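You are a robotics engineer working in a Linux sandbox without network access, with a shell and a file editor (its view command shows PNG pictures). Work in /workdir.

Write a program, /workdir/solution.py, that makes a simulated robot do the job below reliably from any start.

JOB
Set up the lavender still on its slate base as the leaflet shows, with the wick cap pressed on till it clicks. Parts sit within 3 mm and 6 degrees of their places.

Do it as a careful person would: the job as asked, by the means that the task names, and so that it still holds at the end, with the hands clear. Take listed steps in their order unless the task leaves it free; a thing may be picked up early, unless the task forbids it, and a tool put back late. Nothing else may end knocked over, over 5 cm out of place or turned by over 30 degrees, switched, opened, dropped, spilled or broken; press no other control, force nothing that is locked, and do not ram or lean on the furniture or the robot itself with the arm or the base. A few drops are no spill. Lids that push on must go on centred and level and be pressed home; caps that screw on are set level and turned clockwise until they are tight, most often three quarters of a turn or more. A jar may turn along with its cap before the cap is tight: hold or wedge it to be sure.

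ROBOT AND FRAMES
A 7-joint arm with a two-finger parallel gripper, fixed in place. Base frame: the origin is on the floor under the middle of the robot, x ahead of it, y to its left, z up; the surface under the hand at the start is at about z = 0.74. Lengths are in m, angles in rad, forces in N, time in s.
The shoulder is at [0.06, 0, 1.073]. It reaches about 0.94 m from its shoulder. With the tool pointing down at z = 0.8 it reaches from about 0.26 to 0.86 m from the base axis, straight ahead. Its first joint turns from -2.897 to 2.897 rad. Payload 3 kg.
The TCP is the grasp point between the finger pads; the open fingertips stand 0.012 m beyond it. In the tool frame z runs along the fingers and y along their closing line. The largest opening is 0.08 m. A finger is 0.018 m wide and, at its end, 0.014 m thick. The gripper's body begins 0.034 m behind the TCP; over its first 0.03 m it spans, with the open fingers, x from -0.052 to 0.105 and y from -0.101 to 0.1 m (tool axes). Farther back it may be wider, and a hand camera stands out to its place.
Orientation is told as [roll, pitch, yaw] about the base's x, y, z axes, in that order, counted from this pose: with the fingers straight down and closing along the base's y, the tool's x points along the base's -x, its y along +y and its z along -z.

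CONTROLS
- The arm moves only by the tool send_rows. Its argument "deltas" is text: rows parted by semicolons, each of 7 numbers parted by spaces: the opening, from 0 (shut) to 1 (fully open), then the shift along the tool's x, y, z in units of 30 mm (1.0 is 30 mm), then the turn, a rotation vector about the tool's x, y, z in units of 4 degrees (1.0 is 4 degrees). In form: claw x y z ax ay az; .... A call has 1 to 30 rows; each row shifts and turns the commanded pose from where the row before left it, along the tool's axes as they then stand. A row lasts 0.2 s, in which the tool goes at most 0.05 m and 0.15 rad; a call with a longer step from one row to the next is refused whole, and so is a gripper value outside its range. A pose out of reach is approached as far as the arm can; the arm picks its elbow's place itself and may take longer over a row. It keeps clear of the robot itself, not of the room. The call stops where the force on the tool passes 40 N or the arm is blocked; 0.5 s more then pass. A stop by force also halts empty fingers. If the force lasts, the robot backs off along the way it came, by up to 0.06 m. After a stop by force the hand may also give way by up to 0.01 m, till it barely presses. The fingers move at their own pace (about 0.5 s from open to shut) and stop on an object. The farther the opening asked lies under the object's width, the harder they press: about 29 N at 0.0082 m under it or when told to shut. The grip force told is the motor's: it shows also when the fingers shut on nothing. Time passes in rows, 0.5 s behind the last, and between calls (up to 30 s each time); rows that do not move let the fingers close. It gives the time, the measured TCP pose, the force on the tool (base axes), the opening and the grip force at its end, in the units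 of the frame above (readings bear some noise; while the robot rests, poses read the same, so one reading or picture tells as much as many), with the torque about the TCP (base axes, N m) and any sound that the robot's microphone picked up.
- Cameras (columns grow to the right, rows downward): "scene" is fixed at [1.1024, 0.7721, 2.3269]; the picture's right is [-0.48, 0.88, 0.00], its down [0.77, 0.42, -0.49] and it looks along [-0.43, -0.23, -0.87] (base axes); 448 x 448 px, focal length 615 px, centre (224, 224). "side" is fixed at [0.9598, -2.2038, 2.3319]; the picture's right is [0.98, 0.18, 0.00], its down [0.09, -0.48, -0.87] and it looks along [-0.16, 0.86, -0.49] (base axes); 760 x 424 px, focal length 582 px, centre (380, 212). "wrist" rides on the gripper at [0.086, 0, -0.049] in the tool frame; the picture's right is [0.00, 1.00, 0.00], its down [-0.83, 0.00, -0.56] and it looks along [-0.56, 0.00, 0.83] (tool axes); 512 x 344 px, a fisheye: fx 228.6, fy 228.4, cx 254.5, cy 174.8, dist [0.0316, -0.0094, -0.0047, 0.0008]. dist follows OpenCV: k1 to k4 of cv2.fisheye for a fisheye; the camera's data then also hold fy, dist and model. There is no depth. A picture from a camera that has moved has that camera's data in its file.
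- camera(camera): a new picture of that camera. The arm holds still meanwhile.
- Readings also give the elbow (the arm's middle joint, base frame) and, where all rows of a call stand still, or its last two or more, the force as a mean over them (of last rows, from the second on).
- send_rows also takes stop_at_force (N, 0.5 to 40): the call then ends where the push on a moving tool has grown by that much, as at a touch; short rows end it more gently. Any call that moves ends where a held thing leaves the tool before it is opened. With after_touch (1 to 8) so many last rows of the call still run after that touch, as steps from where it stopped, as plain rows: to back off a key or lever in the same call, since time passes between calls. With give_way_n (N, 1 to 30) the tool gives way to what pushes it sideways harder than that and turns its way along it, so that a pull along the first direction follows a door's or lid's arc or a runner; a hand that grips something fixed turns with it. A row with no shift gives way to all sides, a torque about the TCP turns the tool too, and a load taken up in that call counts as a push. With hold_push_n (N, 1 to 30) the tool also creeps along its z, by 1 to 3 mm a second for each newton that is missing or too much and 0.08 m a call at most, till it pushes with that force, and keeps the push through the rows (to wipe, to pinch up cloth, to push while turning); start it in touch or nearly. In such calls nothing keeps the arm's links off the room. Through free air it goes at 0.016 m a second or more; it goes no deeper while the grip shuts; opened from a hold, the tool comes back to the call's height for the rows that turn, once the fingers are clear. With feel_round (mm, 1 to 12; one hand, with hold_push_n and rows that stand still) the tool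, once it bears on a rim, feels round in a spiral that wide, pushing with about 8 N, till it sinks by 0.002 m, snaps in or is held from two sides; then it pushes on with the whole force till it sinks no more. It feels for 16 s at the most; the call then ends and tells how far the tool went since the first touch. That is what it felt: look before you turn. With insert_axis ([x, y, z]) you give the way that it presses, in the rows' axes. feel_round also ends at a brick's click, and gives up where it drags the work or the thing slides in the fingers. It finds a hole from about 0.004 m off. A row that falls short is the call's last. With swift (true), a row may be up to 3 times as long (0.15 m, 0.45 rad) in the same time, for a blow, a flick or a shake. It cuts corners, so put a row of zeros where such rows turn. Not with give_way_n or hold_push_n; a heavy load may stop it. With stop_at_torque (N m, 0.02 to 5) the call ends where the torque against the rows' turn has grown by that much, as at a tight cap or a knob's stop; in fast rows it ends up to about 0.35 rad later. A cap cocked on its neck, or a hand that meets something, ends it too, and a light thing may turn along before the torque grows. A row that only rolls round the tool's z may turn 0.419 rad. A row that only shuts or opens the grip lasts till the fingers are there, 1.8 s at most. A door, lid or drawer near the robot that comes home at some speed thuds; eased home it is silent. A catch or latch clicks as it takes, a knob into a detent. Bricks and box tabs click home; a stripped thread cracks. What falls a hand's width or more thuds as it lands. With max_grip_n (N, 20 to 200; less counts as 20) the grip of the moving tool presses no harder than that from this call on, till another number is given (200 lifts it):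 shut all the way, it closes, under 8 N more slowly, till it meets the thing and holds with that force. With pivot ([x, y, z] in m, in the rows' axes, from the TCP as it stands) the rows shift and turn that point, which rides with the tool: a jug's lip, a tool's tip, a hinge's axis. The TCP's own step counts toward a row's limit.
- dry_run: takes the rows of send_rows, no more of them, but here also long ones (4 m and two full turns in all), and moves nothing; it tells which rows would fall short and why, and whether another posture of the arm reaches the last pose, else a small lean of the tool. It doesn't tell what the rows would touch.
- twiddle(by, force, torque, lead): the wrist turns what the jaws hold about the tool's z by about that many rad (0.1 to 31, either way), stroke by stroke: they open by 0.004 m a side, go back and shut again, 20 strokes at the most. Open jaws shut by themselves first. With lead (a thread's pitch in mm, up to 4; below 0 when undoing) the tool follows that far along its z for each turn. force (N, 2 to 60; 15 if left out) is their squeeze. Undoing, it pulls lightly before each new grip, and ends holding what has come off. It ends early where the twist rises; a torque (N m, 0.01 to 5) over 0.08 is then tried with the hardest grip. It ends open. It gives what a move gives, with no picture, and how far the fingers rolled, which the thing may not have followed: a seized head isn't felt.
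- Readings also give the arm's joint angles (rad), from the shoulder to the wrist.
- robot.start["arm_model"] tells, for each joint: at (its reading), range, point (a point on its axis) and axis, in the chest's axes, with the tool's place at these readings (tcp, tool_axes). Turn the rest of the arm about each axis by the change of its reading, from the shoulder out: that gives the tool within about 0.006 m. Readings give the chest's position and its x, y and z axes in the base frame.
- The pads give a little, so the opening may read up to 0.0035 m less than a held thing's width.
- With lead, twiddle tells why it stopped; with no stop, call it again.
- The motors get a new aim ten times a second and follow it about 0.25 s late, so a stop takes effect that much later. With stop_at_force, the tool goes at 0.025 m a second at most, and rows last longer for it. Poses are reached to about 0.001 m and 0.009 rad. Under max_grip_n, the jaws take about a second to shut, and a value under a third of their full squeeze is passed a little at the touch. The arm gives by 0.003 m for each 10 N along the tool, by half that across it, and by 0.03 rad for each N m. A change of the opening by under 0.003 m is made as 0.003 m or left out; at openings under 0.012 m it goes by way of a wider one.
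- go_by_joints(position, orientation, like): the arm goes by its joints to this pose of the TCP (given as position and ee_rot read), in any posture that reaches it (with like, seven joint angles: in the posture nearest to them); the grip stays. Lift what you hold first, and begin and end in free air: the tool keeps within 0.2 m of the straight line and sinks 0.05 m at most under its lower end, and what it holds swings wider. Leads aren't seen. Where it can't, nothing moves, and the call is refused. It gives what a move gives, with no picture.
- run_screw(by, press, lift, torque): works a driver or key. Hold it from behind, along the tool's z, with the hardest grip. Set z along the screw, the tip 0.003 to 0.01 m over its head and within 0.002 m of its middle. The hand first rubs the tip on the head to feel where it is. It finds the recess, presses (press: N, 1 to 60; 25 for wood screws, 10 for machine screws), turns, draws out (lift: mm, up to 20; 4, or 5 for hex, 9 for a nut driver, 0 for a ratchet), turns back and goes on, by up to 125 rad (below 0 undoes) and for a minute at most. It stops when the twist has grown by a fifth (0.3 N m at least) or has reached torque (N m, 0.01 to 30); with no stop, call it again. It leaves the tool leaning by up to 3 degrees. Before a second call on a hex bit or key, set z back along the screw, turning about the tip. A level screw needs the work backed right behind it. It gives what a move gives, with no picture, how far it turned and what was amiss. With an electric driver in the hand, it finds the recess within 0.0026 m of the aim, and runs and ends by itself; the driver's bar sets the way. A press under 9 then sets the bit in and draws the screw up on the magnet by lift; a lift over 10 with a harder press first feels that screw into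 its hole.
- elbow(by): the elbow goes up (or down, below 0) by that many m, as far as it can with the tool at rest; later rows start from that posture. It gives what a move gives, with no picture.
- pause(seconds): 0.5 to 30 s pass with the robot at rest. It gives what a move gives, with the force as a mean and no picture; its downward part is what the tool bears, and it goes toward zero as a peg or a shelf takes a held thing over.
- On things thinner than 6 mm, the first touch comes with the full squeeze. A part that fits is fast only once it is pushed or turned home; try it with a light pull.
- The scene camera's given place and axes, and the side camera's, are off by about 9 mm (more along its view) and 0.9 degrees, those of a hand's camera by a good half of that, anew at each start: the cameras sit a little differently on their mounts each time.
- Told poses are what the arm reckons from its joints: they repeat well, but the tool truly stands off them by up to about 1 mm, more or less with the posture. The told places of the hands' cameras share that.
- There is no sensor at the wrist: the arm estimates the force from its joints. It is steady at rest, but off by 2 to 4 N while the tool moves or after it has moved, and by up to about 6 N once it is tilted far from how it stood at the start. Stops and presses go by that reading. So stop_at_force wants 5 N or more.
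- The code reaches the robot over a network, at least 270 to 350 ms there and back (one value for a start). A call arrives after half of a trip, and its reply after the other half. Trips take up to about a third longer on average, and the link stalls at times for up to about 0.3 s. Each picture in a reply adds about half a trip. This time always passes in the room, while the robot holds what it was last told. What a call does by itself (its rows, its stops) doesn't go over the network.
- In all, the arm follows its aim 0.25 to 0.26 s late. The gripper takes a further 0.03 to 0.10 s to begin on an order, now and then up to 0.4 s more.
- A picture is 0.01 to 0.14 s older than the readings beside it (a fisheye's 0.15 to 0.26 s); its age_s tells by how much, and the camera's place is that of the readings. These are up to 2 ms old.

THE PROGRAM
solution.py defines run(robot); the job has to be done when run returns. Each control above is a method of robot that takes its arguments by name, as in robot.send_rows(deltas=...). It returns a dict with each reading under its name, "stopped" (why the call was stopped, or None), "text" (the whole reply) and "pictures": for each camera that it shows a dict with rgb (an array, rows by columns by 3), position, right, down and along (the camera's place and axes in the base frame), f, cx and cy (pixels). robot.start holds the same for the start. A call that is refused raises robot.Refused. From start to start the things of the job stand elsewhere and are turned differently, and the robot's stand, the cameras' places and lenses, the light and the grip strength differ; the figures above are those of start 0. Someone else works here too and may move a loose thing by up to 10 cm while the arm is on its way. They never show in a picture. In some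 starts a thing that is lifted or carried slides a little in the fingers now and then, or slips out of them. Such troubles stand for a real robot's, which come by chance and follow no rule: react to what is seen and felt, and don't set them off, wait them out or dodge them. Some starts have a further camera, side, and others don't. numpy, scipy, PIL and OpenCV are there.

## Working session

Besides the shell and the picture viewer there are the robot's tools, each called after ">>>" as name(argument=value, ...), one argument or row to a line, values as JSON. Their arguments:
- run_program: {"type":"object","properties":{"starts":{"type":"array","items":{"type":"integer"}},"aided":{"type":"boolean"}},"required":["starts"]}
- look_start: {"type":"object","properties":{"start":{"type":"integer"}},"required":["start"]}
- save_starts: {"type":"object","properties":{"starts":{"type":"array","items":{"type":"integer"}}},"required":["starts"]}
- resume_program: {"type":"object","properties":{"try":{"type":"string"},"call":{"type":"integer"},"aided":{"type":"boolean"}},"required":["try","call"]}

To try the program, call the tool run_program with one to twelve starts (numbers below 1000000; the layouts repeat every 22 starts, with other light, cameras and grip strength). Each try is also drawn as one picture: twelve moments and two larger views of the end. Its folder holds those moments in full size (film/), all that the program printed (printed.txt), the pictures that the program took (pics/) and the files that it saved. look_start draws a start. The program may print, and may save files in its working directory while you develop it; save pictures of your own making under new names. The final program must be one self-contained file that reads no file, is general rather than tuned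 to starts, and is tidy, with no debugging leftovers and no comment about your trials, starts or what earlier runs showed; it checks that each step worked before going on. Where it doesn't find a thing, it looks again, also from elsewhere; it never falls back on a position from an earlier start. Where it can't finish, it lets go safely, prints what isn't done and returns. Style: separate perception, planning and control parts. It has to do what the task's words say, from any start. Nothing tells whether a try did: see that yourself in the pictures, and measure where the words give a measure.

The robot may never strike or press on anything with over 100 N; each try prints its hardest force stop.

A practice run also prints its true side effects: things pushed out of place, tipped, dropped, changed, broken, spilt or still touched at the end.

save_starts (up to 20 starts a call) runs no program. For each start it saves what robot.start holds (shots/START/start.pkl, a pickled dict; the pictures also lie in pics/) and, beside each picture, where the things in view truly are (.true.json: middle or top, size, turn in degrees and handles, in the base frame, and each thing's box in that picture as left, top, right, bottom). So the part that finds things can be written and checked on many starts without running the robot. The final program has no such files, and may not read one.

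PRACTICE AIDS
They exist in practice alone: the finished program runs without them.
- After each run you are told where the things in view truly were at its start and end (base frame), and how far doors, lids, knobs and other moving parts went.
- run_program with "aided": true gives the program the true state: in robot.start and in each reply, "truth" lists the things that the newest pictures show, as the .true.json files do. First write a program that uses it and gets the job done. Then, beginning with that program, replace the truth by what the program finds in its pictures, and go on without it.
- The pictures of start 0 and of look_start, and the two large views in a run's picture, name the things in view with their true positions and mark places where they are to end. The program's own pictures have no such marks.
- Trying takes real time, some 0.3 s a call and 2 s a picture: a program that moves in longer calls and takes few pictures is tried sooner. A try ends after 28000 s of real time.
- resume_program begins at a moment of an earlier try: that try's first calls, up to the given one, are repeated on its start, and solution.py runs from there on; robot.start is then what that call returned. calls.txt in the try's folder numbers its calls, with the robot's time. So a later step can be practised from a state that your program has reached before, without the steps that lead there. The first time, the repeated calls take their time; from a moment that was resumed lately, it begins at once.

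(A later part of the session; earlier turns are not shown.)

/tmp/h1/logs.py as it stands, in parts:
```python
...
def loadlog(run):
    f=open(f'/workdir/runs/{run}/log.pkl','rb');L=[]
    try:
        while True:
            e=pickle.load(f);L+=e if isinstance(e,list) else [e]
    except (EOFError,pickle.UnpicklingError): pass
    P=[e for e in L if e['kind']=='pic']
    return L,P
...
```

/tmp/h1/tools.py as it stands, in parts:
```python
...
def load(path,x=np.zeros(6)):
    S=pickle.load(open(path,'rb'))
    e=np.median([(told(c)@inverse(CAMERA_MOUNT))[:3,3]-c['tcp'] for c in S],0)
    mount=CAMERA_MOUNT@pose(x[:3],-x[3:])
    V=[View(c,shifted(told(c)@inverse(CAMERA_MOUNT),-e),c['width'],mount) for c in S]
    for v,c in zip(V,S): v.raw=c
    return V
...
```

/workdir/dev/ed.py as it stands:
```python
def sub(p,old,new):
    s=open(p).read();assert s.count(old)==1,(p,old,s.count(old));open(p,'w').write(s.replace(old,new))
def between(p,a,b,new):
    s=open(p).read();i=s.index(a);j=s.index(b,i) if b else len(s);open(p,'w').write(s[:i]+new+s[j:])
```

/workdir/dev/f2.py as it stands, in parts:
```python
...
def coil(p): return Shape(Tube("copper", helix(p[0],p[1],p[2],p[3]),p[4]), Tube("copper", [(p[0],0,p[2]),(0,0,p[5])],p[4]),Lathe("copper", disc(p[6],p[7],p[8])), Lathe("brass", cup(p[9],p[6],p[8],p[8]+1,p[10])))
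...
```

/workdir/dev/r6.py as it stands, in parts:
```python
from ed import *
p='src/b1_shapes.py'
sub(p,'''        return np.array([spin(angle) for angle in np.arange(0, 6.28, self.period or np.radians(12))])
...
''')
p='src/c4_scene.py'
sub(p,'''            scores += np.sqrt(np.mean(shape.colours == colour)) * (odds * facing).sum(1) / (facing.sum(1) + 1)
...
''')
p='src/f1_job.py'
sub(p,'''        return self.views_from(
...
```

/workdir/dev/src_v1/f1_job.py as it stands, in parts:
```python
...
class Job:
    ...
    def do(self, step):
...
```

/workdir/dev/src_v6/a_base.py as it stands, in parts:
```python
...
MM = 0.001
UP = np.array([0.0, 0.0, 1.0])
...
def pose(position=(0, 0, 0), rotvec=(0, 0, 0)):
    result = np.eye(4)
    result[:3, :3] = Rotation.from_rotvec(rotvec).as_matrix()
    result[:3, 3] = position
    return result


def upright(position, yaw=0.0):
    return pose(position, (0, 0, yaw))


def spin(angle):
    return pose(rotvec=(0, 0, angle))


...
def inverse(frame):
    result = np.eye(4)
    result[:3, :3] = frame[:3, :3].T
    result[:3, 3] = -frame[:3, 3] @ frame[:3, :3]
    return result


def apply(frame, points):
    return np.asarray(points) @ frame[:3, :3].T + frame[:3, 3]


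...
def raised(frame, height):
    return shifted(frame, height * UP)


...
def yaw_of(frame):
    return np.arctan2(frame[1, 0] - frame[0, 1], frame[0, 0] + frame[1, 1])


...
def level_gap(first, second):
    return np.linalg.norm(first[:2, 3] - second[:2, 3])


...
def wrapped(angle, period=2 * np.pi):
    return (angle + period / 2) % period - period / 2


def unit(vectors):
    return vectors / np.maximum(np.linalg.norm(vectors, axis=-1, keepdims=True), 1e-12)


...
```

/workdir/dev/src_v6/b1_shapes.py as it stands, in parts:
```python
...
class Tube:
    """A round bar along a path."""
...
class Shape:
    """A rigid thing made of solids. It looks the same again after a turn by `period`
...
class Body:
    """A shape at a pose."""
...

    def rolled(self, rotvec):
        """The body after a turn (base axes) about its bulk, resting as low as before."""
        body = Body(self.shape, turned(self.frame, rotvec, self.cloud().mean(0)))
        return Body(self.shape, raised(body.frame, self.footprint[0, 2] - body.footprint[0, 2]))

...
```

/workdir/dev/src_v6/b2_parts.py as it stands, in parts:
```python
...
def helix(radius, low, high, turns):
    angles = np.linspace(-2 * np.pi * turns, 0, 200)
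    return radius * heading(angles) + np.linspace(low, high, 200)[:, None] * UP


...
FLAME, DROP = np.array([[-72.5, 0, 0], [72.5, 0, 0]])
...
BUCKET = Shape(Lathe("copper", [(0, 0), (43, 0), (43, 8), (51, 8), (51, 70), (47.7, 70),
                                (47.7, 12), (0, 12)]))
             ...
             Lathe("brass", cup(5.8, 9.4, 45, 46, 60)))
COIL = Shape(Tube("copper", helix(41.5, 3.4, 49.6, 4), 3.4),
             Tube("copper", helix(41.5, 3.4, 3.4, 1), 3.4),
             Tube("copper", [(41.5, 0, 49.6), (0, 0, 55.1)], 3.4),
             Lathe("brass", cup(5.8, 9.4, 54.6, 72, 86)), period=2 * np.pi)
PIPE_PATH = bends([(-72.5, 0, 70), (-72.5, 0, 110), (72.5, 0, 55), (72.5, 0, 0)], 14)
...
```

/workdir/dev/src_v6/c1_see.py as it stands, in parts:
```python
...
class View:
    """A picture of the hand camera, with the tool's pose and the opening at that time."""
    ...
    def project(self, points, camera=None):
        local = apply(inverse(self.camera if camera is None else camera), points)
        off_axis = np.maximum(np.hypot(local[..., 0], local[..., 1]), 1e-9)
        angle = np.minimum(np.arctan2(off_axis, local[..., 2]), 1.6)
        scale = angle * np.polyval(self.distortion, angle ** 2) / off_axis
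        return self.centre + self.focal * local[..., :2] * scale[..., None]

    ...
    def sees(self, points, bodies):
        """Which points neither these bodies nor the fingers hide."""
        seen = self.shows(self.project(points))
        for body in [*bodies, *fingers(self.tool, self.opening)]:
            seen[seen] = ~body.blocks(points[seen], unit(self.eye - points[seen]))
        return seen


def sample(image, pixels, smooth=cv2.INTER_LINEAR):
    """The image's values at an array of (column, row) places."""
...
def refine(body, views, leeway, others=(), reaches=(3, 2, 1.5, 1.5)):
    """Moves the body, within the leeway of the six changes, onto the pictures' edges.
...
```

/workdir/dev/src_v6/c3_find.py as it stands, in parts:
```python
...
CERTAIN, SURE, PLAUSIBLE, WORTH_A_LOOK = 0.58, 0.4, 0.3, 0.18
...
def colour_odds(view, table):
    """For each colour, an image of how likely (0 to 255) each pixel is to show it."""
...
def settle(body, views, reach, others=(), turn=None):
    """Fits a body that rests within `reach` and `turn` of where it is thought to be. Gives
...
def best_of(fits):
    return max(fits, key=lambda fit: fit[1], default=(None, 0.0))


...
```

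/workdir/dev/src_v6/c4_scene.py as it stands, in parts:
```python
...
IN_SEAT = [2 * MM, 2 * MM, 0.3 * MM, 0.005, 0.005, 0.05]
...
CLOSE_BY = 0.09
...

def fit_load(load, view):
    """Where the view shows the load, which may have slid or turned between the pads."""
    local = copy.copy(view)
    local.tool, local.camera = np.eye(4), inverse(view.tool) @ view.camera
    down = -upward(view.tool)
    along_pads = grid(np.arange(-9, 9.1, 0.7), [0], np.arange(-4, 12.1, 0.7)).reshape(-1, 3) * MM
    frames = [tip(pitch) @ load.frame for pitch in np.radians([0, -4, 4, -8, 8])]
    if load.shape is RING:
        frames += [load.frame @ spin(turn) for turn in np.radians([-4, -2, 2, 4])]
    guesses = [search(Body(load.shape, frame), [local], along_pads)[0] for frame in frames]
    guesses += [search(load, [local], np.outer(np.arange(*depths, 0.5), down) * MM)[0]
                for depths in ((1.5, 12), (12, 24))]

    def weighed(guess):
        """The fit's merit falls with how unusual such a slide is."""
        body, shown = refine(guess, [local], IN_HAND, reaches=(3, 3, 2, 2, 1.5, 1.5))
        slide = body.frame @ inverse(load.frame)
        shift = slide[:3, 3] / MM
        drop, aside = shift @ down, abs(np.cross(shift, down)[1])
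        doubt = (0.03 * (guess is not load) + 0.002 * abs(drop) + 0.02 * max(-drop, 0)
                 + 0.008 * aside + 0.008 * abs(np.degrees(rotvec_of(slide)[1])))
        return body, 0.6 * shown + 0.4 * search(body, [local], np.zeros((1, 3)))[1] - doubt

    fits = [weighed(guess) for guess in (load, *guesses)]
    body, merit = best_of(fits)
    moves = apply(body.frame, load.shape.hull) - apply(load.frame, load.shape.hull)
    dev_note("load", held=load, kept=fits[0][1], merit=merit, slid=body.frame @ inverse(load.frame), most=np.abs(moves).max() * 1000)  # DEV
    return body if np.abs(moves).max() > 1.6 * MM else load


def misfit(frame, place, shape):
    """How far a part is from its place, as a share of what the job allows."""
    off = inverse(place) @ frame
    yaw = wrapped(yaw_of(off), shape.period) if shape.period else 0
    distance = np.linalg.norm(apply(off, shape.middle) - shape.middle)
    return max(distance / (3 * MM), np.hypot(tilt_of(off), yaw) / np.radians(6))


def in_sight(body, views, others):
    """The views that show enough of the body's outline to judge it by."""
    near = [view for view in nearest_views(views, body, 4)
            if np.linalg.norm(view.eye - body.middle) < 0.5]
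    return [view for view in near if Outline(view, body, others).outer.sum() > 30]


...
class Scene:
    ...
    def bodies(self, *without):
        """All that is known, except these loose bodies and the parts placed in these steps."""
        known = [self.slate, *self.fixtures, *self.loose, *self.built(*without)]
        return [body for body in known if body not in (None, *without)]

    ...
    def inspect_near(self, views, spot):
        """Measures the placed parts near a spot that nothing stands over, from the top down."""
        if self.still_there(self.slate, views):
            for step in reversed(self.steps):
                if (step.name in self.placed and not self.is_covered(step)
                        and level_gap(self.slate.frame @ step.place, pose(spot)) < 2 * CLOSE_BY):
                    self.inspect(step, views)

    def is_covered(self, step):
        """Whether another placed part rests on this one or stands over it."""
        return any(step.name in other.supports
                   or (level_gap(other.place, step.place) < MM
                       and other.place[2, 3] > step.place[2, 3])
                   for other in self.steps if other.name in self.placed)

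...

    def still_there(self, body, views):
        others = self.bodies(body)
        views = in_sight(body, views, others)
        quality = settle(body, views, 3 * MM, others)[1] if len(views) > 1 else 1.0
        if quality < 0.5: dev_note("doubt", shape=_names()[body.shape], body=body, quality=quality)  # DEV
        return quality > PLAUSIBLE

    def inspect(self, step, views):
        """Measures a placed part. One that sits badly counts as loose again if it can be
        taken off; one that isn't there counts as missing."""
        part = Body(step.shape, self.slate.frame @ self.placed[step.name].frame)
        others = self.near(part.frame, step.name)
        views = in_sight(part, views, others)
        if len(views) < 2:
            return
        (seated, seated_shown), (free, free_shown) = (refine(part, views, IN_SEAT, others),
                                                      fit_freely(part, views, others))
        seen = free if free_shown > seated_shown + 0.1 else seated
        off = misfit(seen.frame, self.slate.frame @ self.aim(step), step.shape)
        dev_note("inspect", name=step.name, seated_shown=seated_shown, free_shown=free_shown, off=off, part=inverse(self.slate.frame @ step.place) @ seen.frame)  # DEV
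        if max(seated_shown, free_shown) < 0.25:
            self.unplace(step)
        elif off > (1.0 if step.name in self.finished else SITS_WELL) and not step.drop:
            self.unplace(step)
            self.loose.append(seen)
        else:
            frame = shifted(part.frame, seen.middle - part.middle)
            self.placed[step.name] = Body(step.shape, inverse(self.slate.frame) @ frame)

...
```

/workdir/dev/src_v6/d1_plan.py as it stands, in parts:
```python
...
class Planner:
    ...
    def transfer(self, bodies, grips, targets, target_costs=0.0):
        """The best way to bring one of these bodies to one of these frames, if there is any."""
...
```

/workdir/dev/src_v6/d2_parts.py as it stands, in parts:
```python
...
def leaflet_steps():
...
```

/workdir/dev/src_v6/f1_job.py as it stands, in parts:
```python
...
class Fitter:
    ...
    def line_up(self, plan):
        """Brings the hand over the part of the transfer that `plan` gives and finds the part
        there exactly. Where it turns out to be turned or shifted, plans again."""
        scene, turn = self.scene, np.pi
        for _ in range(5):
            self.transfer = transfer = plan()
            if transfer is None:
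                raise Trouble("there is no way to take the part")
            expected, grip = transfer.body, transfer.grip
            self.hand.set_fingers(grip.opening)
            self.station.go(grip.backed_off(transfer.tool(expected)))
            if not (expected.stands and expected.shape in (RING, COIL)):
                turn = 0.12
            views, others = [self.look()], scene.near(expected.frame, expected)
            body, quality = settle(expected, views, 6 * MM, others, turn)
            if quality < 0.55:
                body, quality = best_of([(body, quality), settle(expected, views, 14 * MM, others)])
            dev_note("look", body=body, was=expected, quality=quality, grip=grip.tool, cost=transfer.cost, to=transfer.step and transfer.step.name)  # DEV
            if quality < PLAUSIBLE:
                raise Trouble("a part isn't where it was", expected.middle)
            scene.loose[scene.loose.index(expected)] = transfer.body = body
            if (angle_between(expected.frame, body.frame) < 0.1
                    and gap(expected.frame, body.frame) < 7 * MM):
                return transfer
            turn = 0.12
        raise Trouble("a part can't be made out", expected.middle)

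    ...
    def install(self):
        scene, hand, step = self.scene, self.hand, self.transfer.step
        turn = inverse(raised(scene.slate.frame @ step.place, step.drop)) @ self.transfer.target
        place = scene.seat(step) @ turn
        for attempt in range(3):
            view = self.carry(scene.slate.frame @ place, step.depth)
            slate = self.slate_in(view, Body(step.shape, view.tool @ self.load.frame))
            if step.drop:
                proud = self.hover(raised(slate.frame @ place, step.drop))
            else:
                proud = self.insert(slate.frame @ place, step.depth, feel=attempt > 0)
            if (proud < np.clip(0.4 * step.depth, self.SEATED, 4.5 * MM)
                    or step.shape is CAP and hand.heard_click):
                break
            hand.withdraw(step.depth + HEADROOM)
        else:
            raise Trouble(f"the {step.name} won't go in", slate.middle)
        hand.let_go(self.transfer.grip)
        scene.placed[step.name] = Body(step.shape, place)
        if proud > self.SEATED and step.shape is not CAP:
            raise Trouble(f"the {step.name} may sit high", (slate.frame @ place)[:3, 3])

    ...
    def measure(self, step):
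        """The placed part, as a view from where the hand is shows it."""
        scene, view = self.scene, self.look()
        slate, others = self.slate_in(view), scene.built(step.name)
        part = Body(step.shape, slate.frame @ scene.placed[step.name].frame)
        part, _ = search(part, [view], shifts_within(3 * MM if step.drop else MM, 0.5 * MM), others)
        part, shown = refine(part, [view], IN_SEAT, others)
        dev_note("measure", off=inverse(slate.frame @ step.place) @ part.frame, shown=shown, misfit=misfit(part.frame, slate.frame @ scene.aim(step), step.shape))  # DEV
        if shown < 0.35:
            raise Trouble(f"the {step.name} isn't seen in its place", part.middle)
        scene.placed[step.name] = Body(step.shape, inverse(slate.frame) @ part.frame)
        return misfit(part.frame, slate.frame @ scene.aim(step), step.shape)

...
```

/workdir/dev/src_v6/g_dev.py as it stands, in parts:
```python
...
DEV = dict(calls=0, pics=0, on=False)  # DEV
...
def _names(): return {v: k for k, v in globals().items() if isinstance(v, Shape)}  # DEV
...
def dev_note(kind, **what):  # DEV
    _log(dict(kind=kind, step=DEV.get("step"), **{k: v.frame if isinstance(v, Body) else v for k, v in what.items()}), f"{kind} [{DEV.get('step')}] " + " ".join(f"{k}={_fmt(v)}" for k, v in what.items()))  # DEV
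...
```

View /workdir/view/m.png

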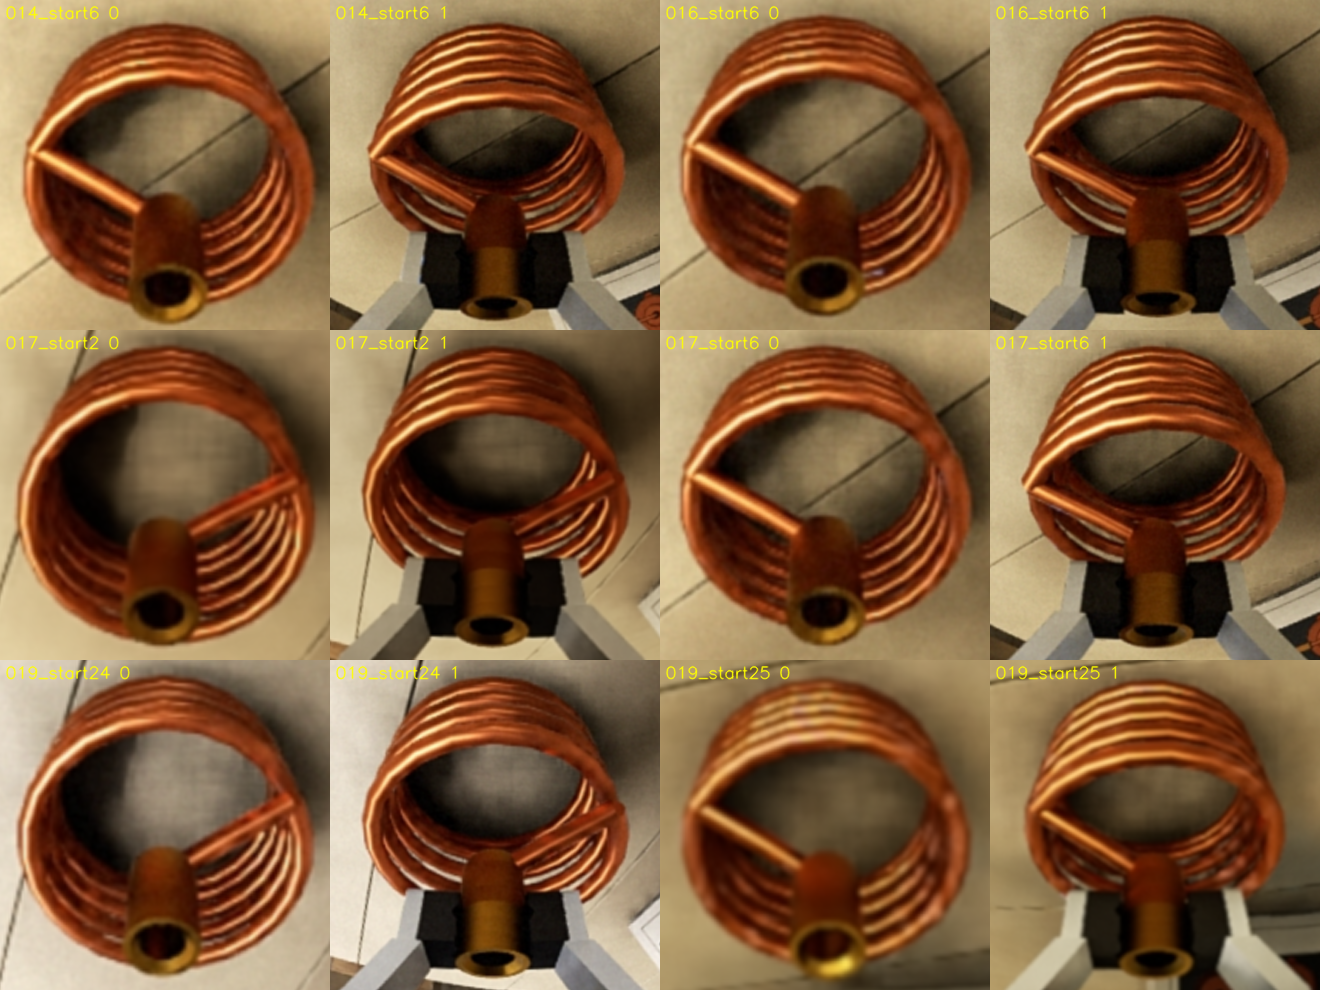

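```bash
cd /workdir/dev; cat > s2.py <<'EOF'
from logs import *
import os
rows=[]
for run in sorted(os.listdir('/workdir/runs')):
    if not os.path.exists(f'/workdir/runs/{run}/log.pkl') or int(run[:3])<9: continue
    try: L,P=loadlog(run)
    except Exception as e: print(run,e); continue
    if not P or 'mount' not in P[-1] or P[-1].get('table') is None: continue
    for n,p in enumerate(P):
        t=[x for x in (p.get('truth') or []) if x['name']=='cooling coil']
        if not t or t[0].get('tilt',0)>2: continue
        eye=(p['tool']@P[-1]['mount'])[:3,3]
        if np.linalg.norm(eye-t[0]['centre'])<0.24 and p.get('step') in ('coil',None,'pipe','cartridge') :
            rows.append((run,n,dict(p,truth=None),t[0],P[-1]['mount'],P[-1]['table']))
print(len(rows)); pickle.dump(rows,open('/tmp/coil2.pkl','wb'))
print(Counter((r[2]['tag'],r[2].get('step')) for r in rows)); print(rows[0][3])
EOF
python s2.py
```

```text
132
Counter({('views_from', 'pipe'): 46, ('line_up', 'coil'): 20, ('take', 'coil'): 10, ('measure', 'coil'): 10, ('check_load', 'coil'): 6, ('measure', 'cartridge'): 5, ('check_load', 'pipe'): 5, ('carry', 'coil'): 4, ('take', 'cartridge'): 4, ('check_load', 'cartridge'): 4, ('line_up', 'cartridge'): 3, ('carry', 'pipe'): 3, ('insert', 'pipe'): 3, ('measure', 'pipe'): 3, ('line_up', 'pipe'): 2, ('carry', 'cartridge'): 2, ('views_from', None): 1, ('take', 'pipe'): 1})
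{'name': 'cooling coil', 'centre': [0.766, 0.183, 0.783], 'size': [0.09, 0.09, 0.086], 'yaw': 14.0, 'tilt': 0, 'foot_top_z': [0.74, 0.826]}
```

```bash
cd /workdir/dev; cat > s3.py <<'EOF'
from logs import *
rows=pickle.load(open('/tmp/coil2.pkl','rb'))
def streak(coil,view,others=(),inner=13,outer=35,half=5.0):
    reach=np.arange(inner,outer,0.5)
    axis=np.stack([reach,0*reach,55.1-5.5*reach/41.5],1)*MM
    seen=view.sees(apply(coil.frame,axis+3.5*MM*UP),[coil,*others])
    if seen.sum()<20: return None
    turns=np.radians(np.arange(-12,12.1,0.5));sc=[]
    for turn in turns:
        fr=coil.frame@spin(turn);pts=apply(fr,axis[seen])
        across=unit(np.cross(fr[:3,:3]@(axis[-1]-axis[0]),view.eye-pts))
        strip=pts[:,None]+np.arange(-half,half+.1,0.4)[:,None]*MM*across[:,None]
        c=sample(view.rgb,view.project(strip))
        sc.append((np.diff(c.mean(0),axis=0)**2).sum())
    return turns,np.array(sc),seen.sum()
for run,n,p,t,mount,table in rows:
    if p['tag'] not in('line_up','take','measure') or p.get('step')!='coil': continue
    v=View(p['picture'],p['tool'],p['opening'],mount);v.odds=colour_odds(v,table)
    b=Body(COIL,upright((*t['centre'][:2],t['foot_top_z'][0]),np.radians(t['yaw'])))
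    oth=[Body(BUCKET,raised(b.frame,-12*MM))] if p['tag']=='measure' else []
    f,_=refine(b,[v],[2*MM,2*MM,0.3*MM,0,0,0],oth)
    out=[]
    for kw in (dict(),dict(half=7),dict(inner=11,outer=37)):
        r=streak(f,v,oth,**kw)
        out.append('  -  ' if r is None else f"{np.degrees(r[0][r[1].argmax()]):5.1f} (x{r[1].max()/np.median(r[1]):.1f} n{r[2]})")
    az=np.degrees(wrapped(yaw_of(f.frame)-np.arctan2(*(v.eye-f.middle)[1::-1])))
    print(run,n,p['tag'],f'az{az:.0f}',out)
EOF
python s3.py
```

```text
012_start11 78 line_up az12 [' -0.5 (x2.0 n44)', ' -0.5 (x1.9 n44)', ' -1.0 (x2.5 n52)']
012_start11 79 take az14 [' -0.5 (x1.9 n44)', ' -0.5 (x1.7 n44)', ' -0.5 (x2.2 n52)']
012_start11 81 measure az15 ['  0.0 (x2.2 n44)', '  0.0 (x1.8 n44)', '  0.0 (x2.7 n52)']
012_start3 76 line_up az30 [' -0.5 (x1.8 n44)', ' -0.5 (x1.6 n44)', ' -0.5 (x2.1 n52)']
012_start3 77 line_up az56 [' -0.5 (x1.5 n44)', ' -0.5 (x1.4 n44)', ' -0.5 (x1.7 n52)']
012_start3 78 take az57 ['  0.5 (x1.4 n44)', '  0.0 (x1.4 n44)', '  0.0 (x1.6 n52)']
012_start3 80 measure az57 [' -1.0 (x1.4 n44)', ' -1.0 (x1.3 n44)', ' -1.0 (x1.6 n52)']
012_start3 156 line_up az47 [' -0.5 (x1.6 n44)', ' -0.5 (x1.4 n44)', ' -0.5 (x1.8 n52)']
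012_start3 157 line_up az33 ['  0.0 (x1.7 n44)', ' -0.5 (x1.5 n44)', '  0.0 (x1.9 n52)']
012_start3 158 line_up az39 ['  0.0 (x1.6 n44)', '  0.0 (x1.4 n44)', '  0.0 (x1.8 n52)']
012_start3 159 take az39 ['  0.0 (x1.6 n44)', '  0.0 (x1.4 n44)', '  0.0 (x1.8 n52)']
012_start3 161 measure az39 ['  0.5 (x1.6 n44)', '  0.5 (x1.4 n44)', '  0.5 (x1.8 n52)']
012_start6 80 line_up az-30 [' -1.5 (x1.6 n44)', ' -2.0 (x1.3 n44)', ' -1.0 (x1.9 n52)']
012_start6 81 line_up az59 ['  0.0 (x1.6 n44)', ' -0.5 (x1.4 n44)', '  0.0 (x1.8 n52)']
012_start6 82 take az57 [' -0.5 (x1.6 n44)', '  0.0 (x1.6 n44)', ' -0.5 (x1.6 n52)']
012_start6 84 measure az57 ['  0.0 (x1.8 n44)', ' -0.5 (x1.7 n44)', ' -0.5 (x2.2 n52)']
014_start6 96 line_up az127 ['  0.0 (x1.6 n44)', ' -1.0 (x1.3 n44)', ' -0.5 (x1.8 n48)']
014_start6 97 line_up az59 ['  1.0 (x1.6 n44)', ' -0.5 (x1.4 n44)', '  0.5 (x1.8 n52)']
014_start6 98 take az56 ['  0.0 (x1.5 n44)', '  1.5 (x1.4 n44)', '  0.0 (x1.5 n52)']
014_start6 100 measure az56 ['  0.5 (x1.9 n44)', '  0.0 (x1.8 n44)', '  0.0 (x2.3 n52)']
016_start6 91 line_up az-8 [' -1.0 (x2.2 n44)', ' -1.0 (x1.9 n44)', ' -0.5 (x2.4 n52)']
016_start6 92 line_up az59 ['  1.5 (x1.6 n44)', '  0.0 (x1.4 n44)', '  1.0 (x1.8 n52)']
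016_start6 93 take az59 ['  0.0 (x1.5 n44)', ' -0.5 (x1.4 n44)', ' -0.5 (x1.7 n52)']
016_start6 95 measure az58 ['  0.0 (x1.8 n44)', ' -0.5 (x1.7 n44)', '  0.0 (x2.1 n52)']
017_start2 90 line_up az-95 ['  0.0 (x2.1 n44)', '  0.5 (x1.9 n44)', '  0.0 (x2.6 n52)']
017_start2 91 line_up az-61 ['  0.0 (x2.1 n44)', ' -0.5 (x1.8 n44)', '  0.0 (x2.5 n52)']
017_start2 92 take az-59 ['  1.0 (x2.0 n44)', ' -1.0 (x1.6 n44)', '  1.0 (x2.4 n52)']
017_start2 94 measure az-59 ['  0.0 (x2.1 n44)', '  0.0 (x1.8 n44)', '  0.5 (x2.6 n52)']
017_start6 83 line_up az14 [' -0.5 (x3.0 n44)', ' -0.5 (x2.5 n44)', ' -0.5 (x3.3 n52)']
017_start6 84 line_up az59 ['  0.0 (x1.6 n44)', '  0.0 (x1.4 n44)', '  0.0 (x1.8 n52)']
017_start6 85 take az60 ['  0.5 (x1.6 n44)', ' -0.5 (x1.7 n44)', '  0.5 (x1.7 n52)']
017_start6 87 measure az61 ['  0.0 (x1.7 n44)', ' -0.5 (x1.6 n44)', ' -0.5 (x2.0 n52)']
019_start24 89 line_up az-88 ['  0.5 (x1.9 n44)', '  0.5 (x1.7 n44)', '  1.0 (x2.3 n52)']
019_start24 90 line_up az-59 [' -0.5 (x2.0 n44)', ' -1.0 (x1.9 n44)', '  0.0 (x2.5 n52)']
019_start24 91 take az-59 ['  0.5 (x1.5 n44)', '  0.0 (x1.8 n44)', '  1.0 (x1.8 n52)']
019_start24 93 measure az-61 ['  0.0 (x1.7 n44)', ' -0.5 (x1.7 n44)', '  0.0 (x2.0 n52)']
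019_start25 72 line_up az31 [' -0.5 (x1.8 n44)', ' -0.5 (x1.7 n44)', ' -0.5 (x2.1 n52)']
019_start25 73 line_up az56 [' -1.0 (x1.5 n44)', ' -1.0 (x1.4 n44)', ' -1.0 (x1.6 n52)']
019_start25 74 take az53 ['  0.5 (x1.5 n44)', '  0.5 (x1.5 n44)', '  0.0 (x1.7 n52)']
019_start25 76 measure az54 [' -0.5 (x1.4 n44)', ' -1.0 (x1.3 n44)', ' -1.0 (x1.6 n52)']
```

```bash
cd /workdir/dev; cat > ed7.py <<'EOF'
from ed import *
sub('src/b2_parts.py','''COIL = Shape(Tube("copper", helix(41.5, 3.4, 49.6, 4), 3.4),
             Tube("copper", helix(41.5, 3.4, 3.4, 1), 3.4),
             Tube("copper", [(41.5, 0, 49.6), (0, 0, 55.1)], 3.4),
''','''SPOKE = np.array([(41.5, 0, 49.6), (0, 0, 55.1)])
COIL = Shape(Tube("copper", helix(41.5, 3.4, 49.6, 4), 3.4),
             Tube("copper", helix(41.5, 3.4, 3.4, 1), 3.4), Tube("copper", SPOKE, 3.4),
''')
sub('src/b1_shapes.py','''    def rolled(self, rotvec):''','''    def farthest_from(self, other):
        """How far, at the most and along any axis, a point of the body is from the other's."""
        hull = self.shape.hull
        return np.abs(apply(self.frame, hull) - apply(other.frame, hull)).max()

    def rolled(self, rotvec):''')
sub('src/c4_scene.py','''def fit_load(load, view):''','''def trued(body, views, others=()):
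    """Only its spoke tells exactly how the coil is turned: it runs along the streaks of light
    and shade that the views show there. Other bodies stay as they are."""
    if body.shape is not COIL:
        return body
    axis = np.linspace(*SPOKE, 70)[8:-18] * MM
    frames = [body.frame @ spin(turn) for turn in np.radians(np.arange(-12, 12.1, 0.5))]
    sharpness = np.zeros(len(frames))
    for view in views:
        seen = view.sees(apply(body.frame, axis + 3.5 * MM * UP), [body, *others])
        for index, frame in enumerate(frames if seen.mean() > 0.5 else []):
            line = apply(frame, axis[seen])
            across = unit(np.cross(line[-1] - line[0], view.eye - line))
            strip = line + np.linspace(-5, 5, 26)[:, None, None] * MM * across
            profile = sample(view.rgb, view.project(strip)).mean(1)
            sharpness[index] += np.sum(np.diff(profile, axis=0) ** 2)
    if sharpness.max() <= 1.25 * np.median(sharpness):
        return body
    return Body(COIL, frames[sharpness.argmax()])


def fit_load(load, view):''')
between('src/c4_scene.py','''    body, merit = best_of(fits)
''','''def misfit(''','''    body, merit = best_of(fits)  # DEV
    body = trued(best_of(fits)[0], [local])
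    dev_note("load", held=load, kept=fits[0][1], merit=merit, slid=body.frame @ inverse(load.frame), most=body.farthest_from(load) * 1000)  # DEV
    return body if body.farthest_from(load) > 1.6 * MM else load


''')
sub('src/c4_scene.py','''        if self.still_there(self.slate, views):
            for step in reversed(self.steps):
                if (step.name in self.placed and not self.is_covered(step)
                        and level_gap(self.slate.frame @ step.place, pose(spot)) < 2 * CLOSE_BY):
                    self.inspect(step, views)
''','''        slate = self.still_there(self.slate, views)
        if slate is None:
            return
        dev_note("slate2", slate=slate, was=self.slate, most=slate.farthest_from(self.slate) * 1000)  # DEV
        if slate.farthest_from(self.slate) > MM:
            self.slate = slate
        for step in reversed(self.steps):
            if (step.name in self.placed and not self.is_covered(step)
                    and level_gap(self.slate.frame @ step.place, pose(spot)) < 2 * CLOSE_BY):
                self.inspect(step, views)
''')
between('src/c4_scene.py','''    def still_there(self''','''    def inspect(self''','''    def still_there(self, body, views):
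        """The body as the views show it, if they do. None if they show that it is gone."""
        others = self.bodies(body)
        views = in_sight(body, views, others)
        seen, quality = settle(body, views, 3 * MM, others) if len(views) > 1 else (body, 1.0)
        if quality < 0.5: dev_note("doubt", shape=_names()[body.shape], body=body, quality=quality)  # DEV
        return seen if quality > PLAUSIBLE else None

''')
sub('src/c4_scene.py','''        seen = free if free_shown > seated_shown + 0.1 else seated
''','''        seen = trued(free if free_shown > seated_shown + 0.1 else seated, views, others)
''')
sub('src/f1_job.py','''            scene.loose[scene.loose.index(expected)] = transfer.body = body
''','''            body = trued(body, views, others)
            scene.loose[scene.loose.index(expected)] = transfer.body = body
''')
sub('src/f1_job.py','''        part, shown = refine(part, [view], IN_SEAT, others)
''','''        part, shown = refine(part, [view], IN_SEAT, others)
        part = trued(part, [view], others)
''')
sub('src/f1_job.py','''np.clip(0.4 * step.depth, self.SEATED, 4.5 * MM)''','''np.clip(0.4 * step.depth, 3 * MM, 4.5 * MM)''')
EOF
python ed7.py && sh build.sh && cat > s4.py <<'EOF'
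from logs import *
rows=pickle.load(open('/tmp/coil2.pkl','rb'))
out=defaultdict(list)
for run,n,p,t,mount,table in rows:
    v=View(p['picture'],p['tool'],p['opening'],mount);v.odds=colour_odds(v,table)
    b=Body(COIL,upright((*t['centre'][:2],t['foot_top_z'][0]),np.radians(t['yaw'])))
    oth=[Body(BUCKET,raised(b.frame,-12*MM))] if abs(t['foot_top_z'][0]-0.826)<0.004 else []
    if p['tag']=='views_from' and oth:
        sl=b.frame@pose(-DROP*MM-86*MM*UP); oth+=[Body(s.shape,sl@s.place) for s in leaflet_steps() if s.name in('head','column','pipe','boiler')]
    f,_=refine(b,[v],[2*MM,2*MM,0.3*MM,0,0,0],oth)
    res=[]
    for a in (-5,0,5):
        g=Body(COIL,f.frame@spin(np.radians(a)));h=trued(g,[v],oth)
        res.append('-' if h is g else round(float(np.degrees(wrapped(yaw_of(h.frame)-np.radians(t['yaw'])))),1))
    out[p['tag'],p.get('step')].append(res)
for k,v in out.items(): print(k,' '.join('/'.join(map(str,r)) if len(set(r))>1 else str(r[0]) for r in v))
EOF
python s4.py
```

```text
('line_up', 'coil') -0.5 -0.5 -0.5 0.0 0.0 0.0 -1.0 0.0 -0.5 0.5 -1.0 1.0 0.0 0.0 -0.5 0.0 0.5 0.0 0.0 -1.0
('take', 'coil') -0.5 0.0 0.0 -0.5 0.0 -0.5 1.0 0.5 1.0 0.0
('carry', 'coil') 0.0 -1.5 -0.5 -0.5
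('measure', 'coil') 0.0 -0.5 0.5 0.0 0.0 0.0 0.5 -0.5 0.0 -1.0
('line_up', 'pipe') - -
('views_from', 'pipe') - - 0.0/0.0/0.5 0.0 -4.0/-5.0/-5.0 - - - - - - - - - - 1.0/-/- 1.0 0.5 0.5/-/- 1.0 0.0 1.0/-/- 2.0 0.5 0.5/-/- 1.0 0.5 1.0/-/- 0.5 0.5 0.0/-/- 1.0 0.5 2.0/-/- 2.0 0.5 2.0/-/- 1.5 0.5 1.5/-/- 1.5 1.0 -0.5 0.0 0.0 0.0
('line_up', 'cartridge') - - -
('take', 'cartridge') - - - -
('carry', 'cartridge') -0.5/0.0/0.5 -0.5/-0.5/0.5
('measure', 'cartridge') - 0.5/0.0/0.5 0.0/0.0/1.0 2.0/-/- 0.0/0.0/1.0
('carry', 'pipe') 0.0 0.5 0.5
('insert', 'pipe') 0.0 0.0 0.0
('check_load', 'coil') -0.5 -0.5 1.0 -1.0 1.0 -0.5
('check_load', 'cartridge') 0.0/0.0/1.0 0.5/0.5/1.0 0.0/0.0/- 0.0/0.0/0.5
('check_load', 'pipe') - - - -0.5 -1.0
('measure', 'pipe') - -1.0 -1.5
('views_from', None) -
('take', 'pipe') -
```

```bash
cd /workdir; cp dev/sol.py solution.py; python -c "import ast;ast.parse(open('solution.py').read())"
```

```text
(no output)
```

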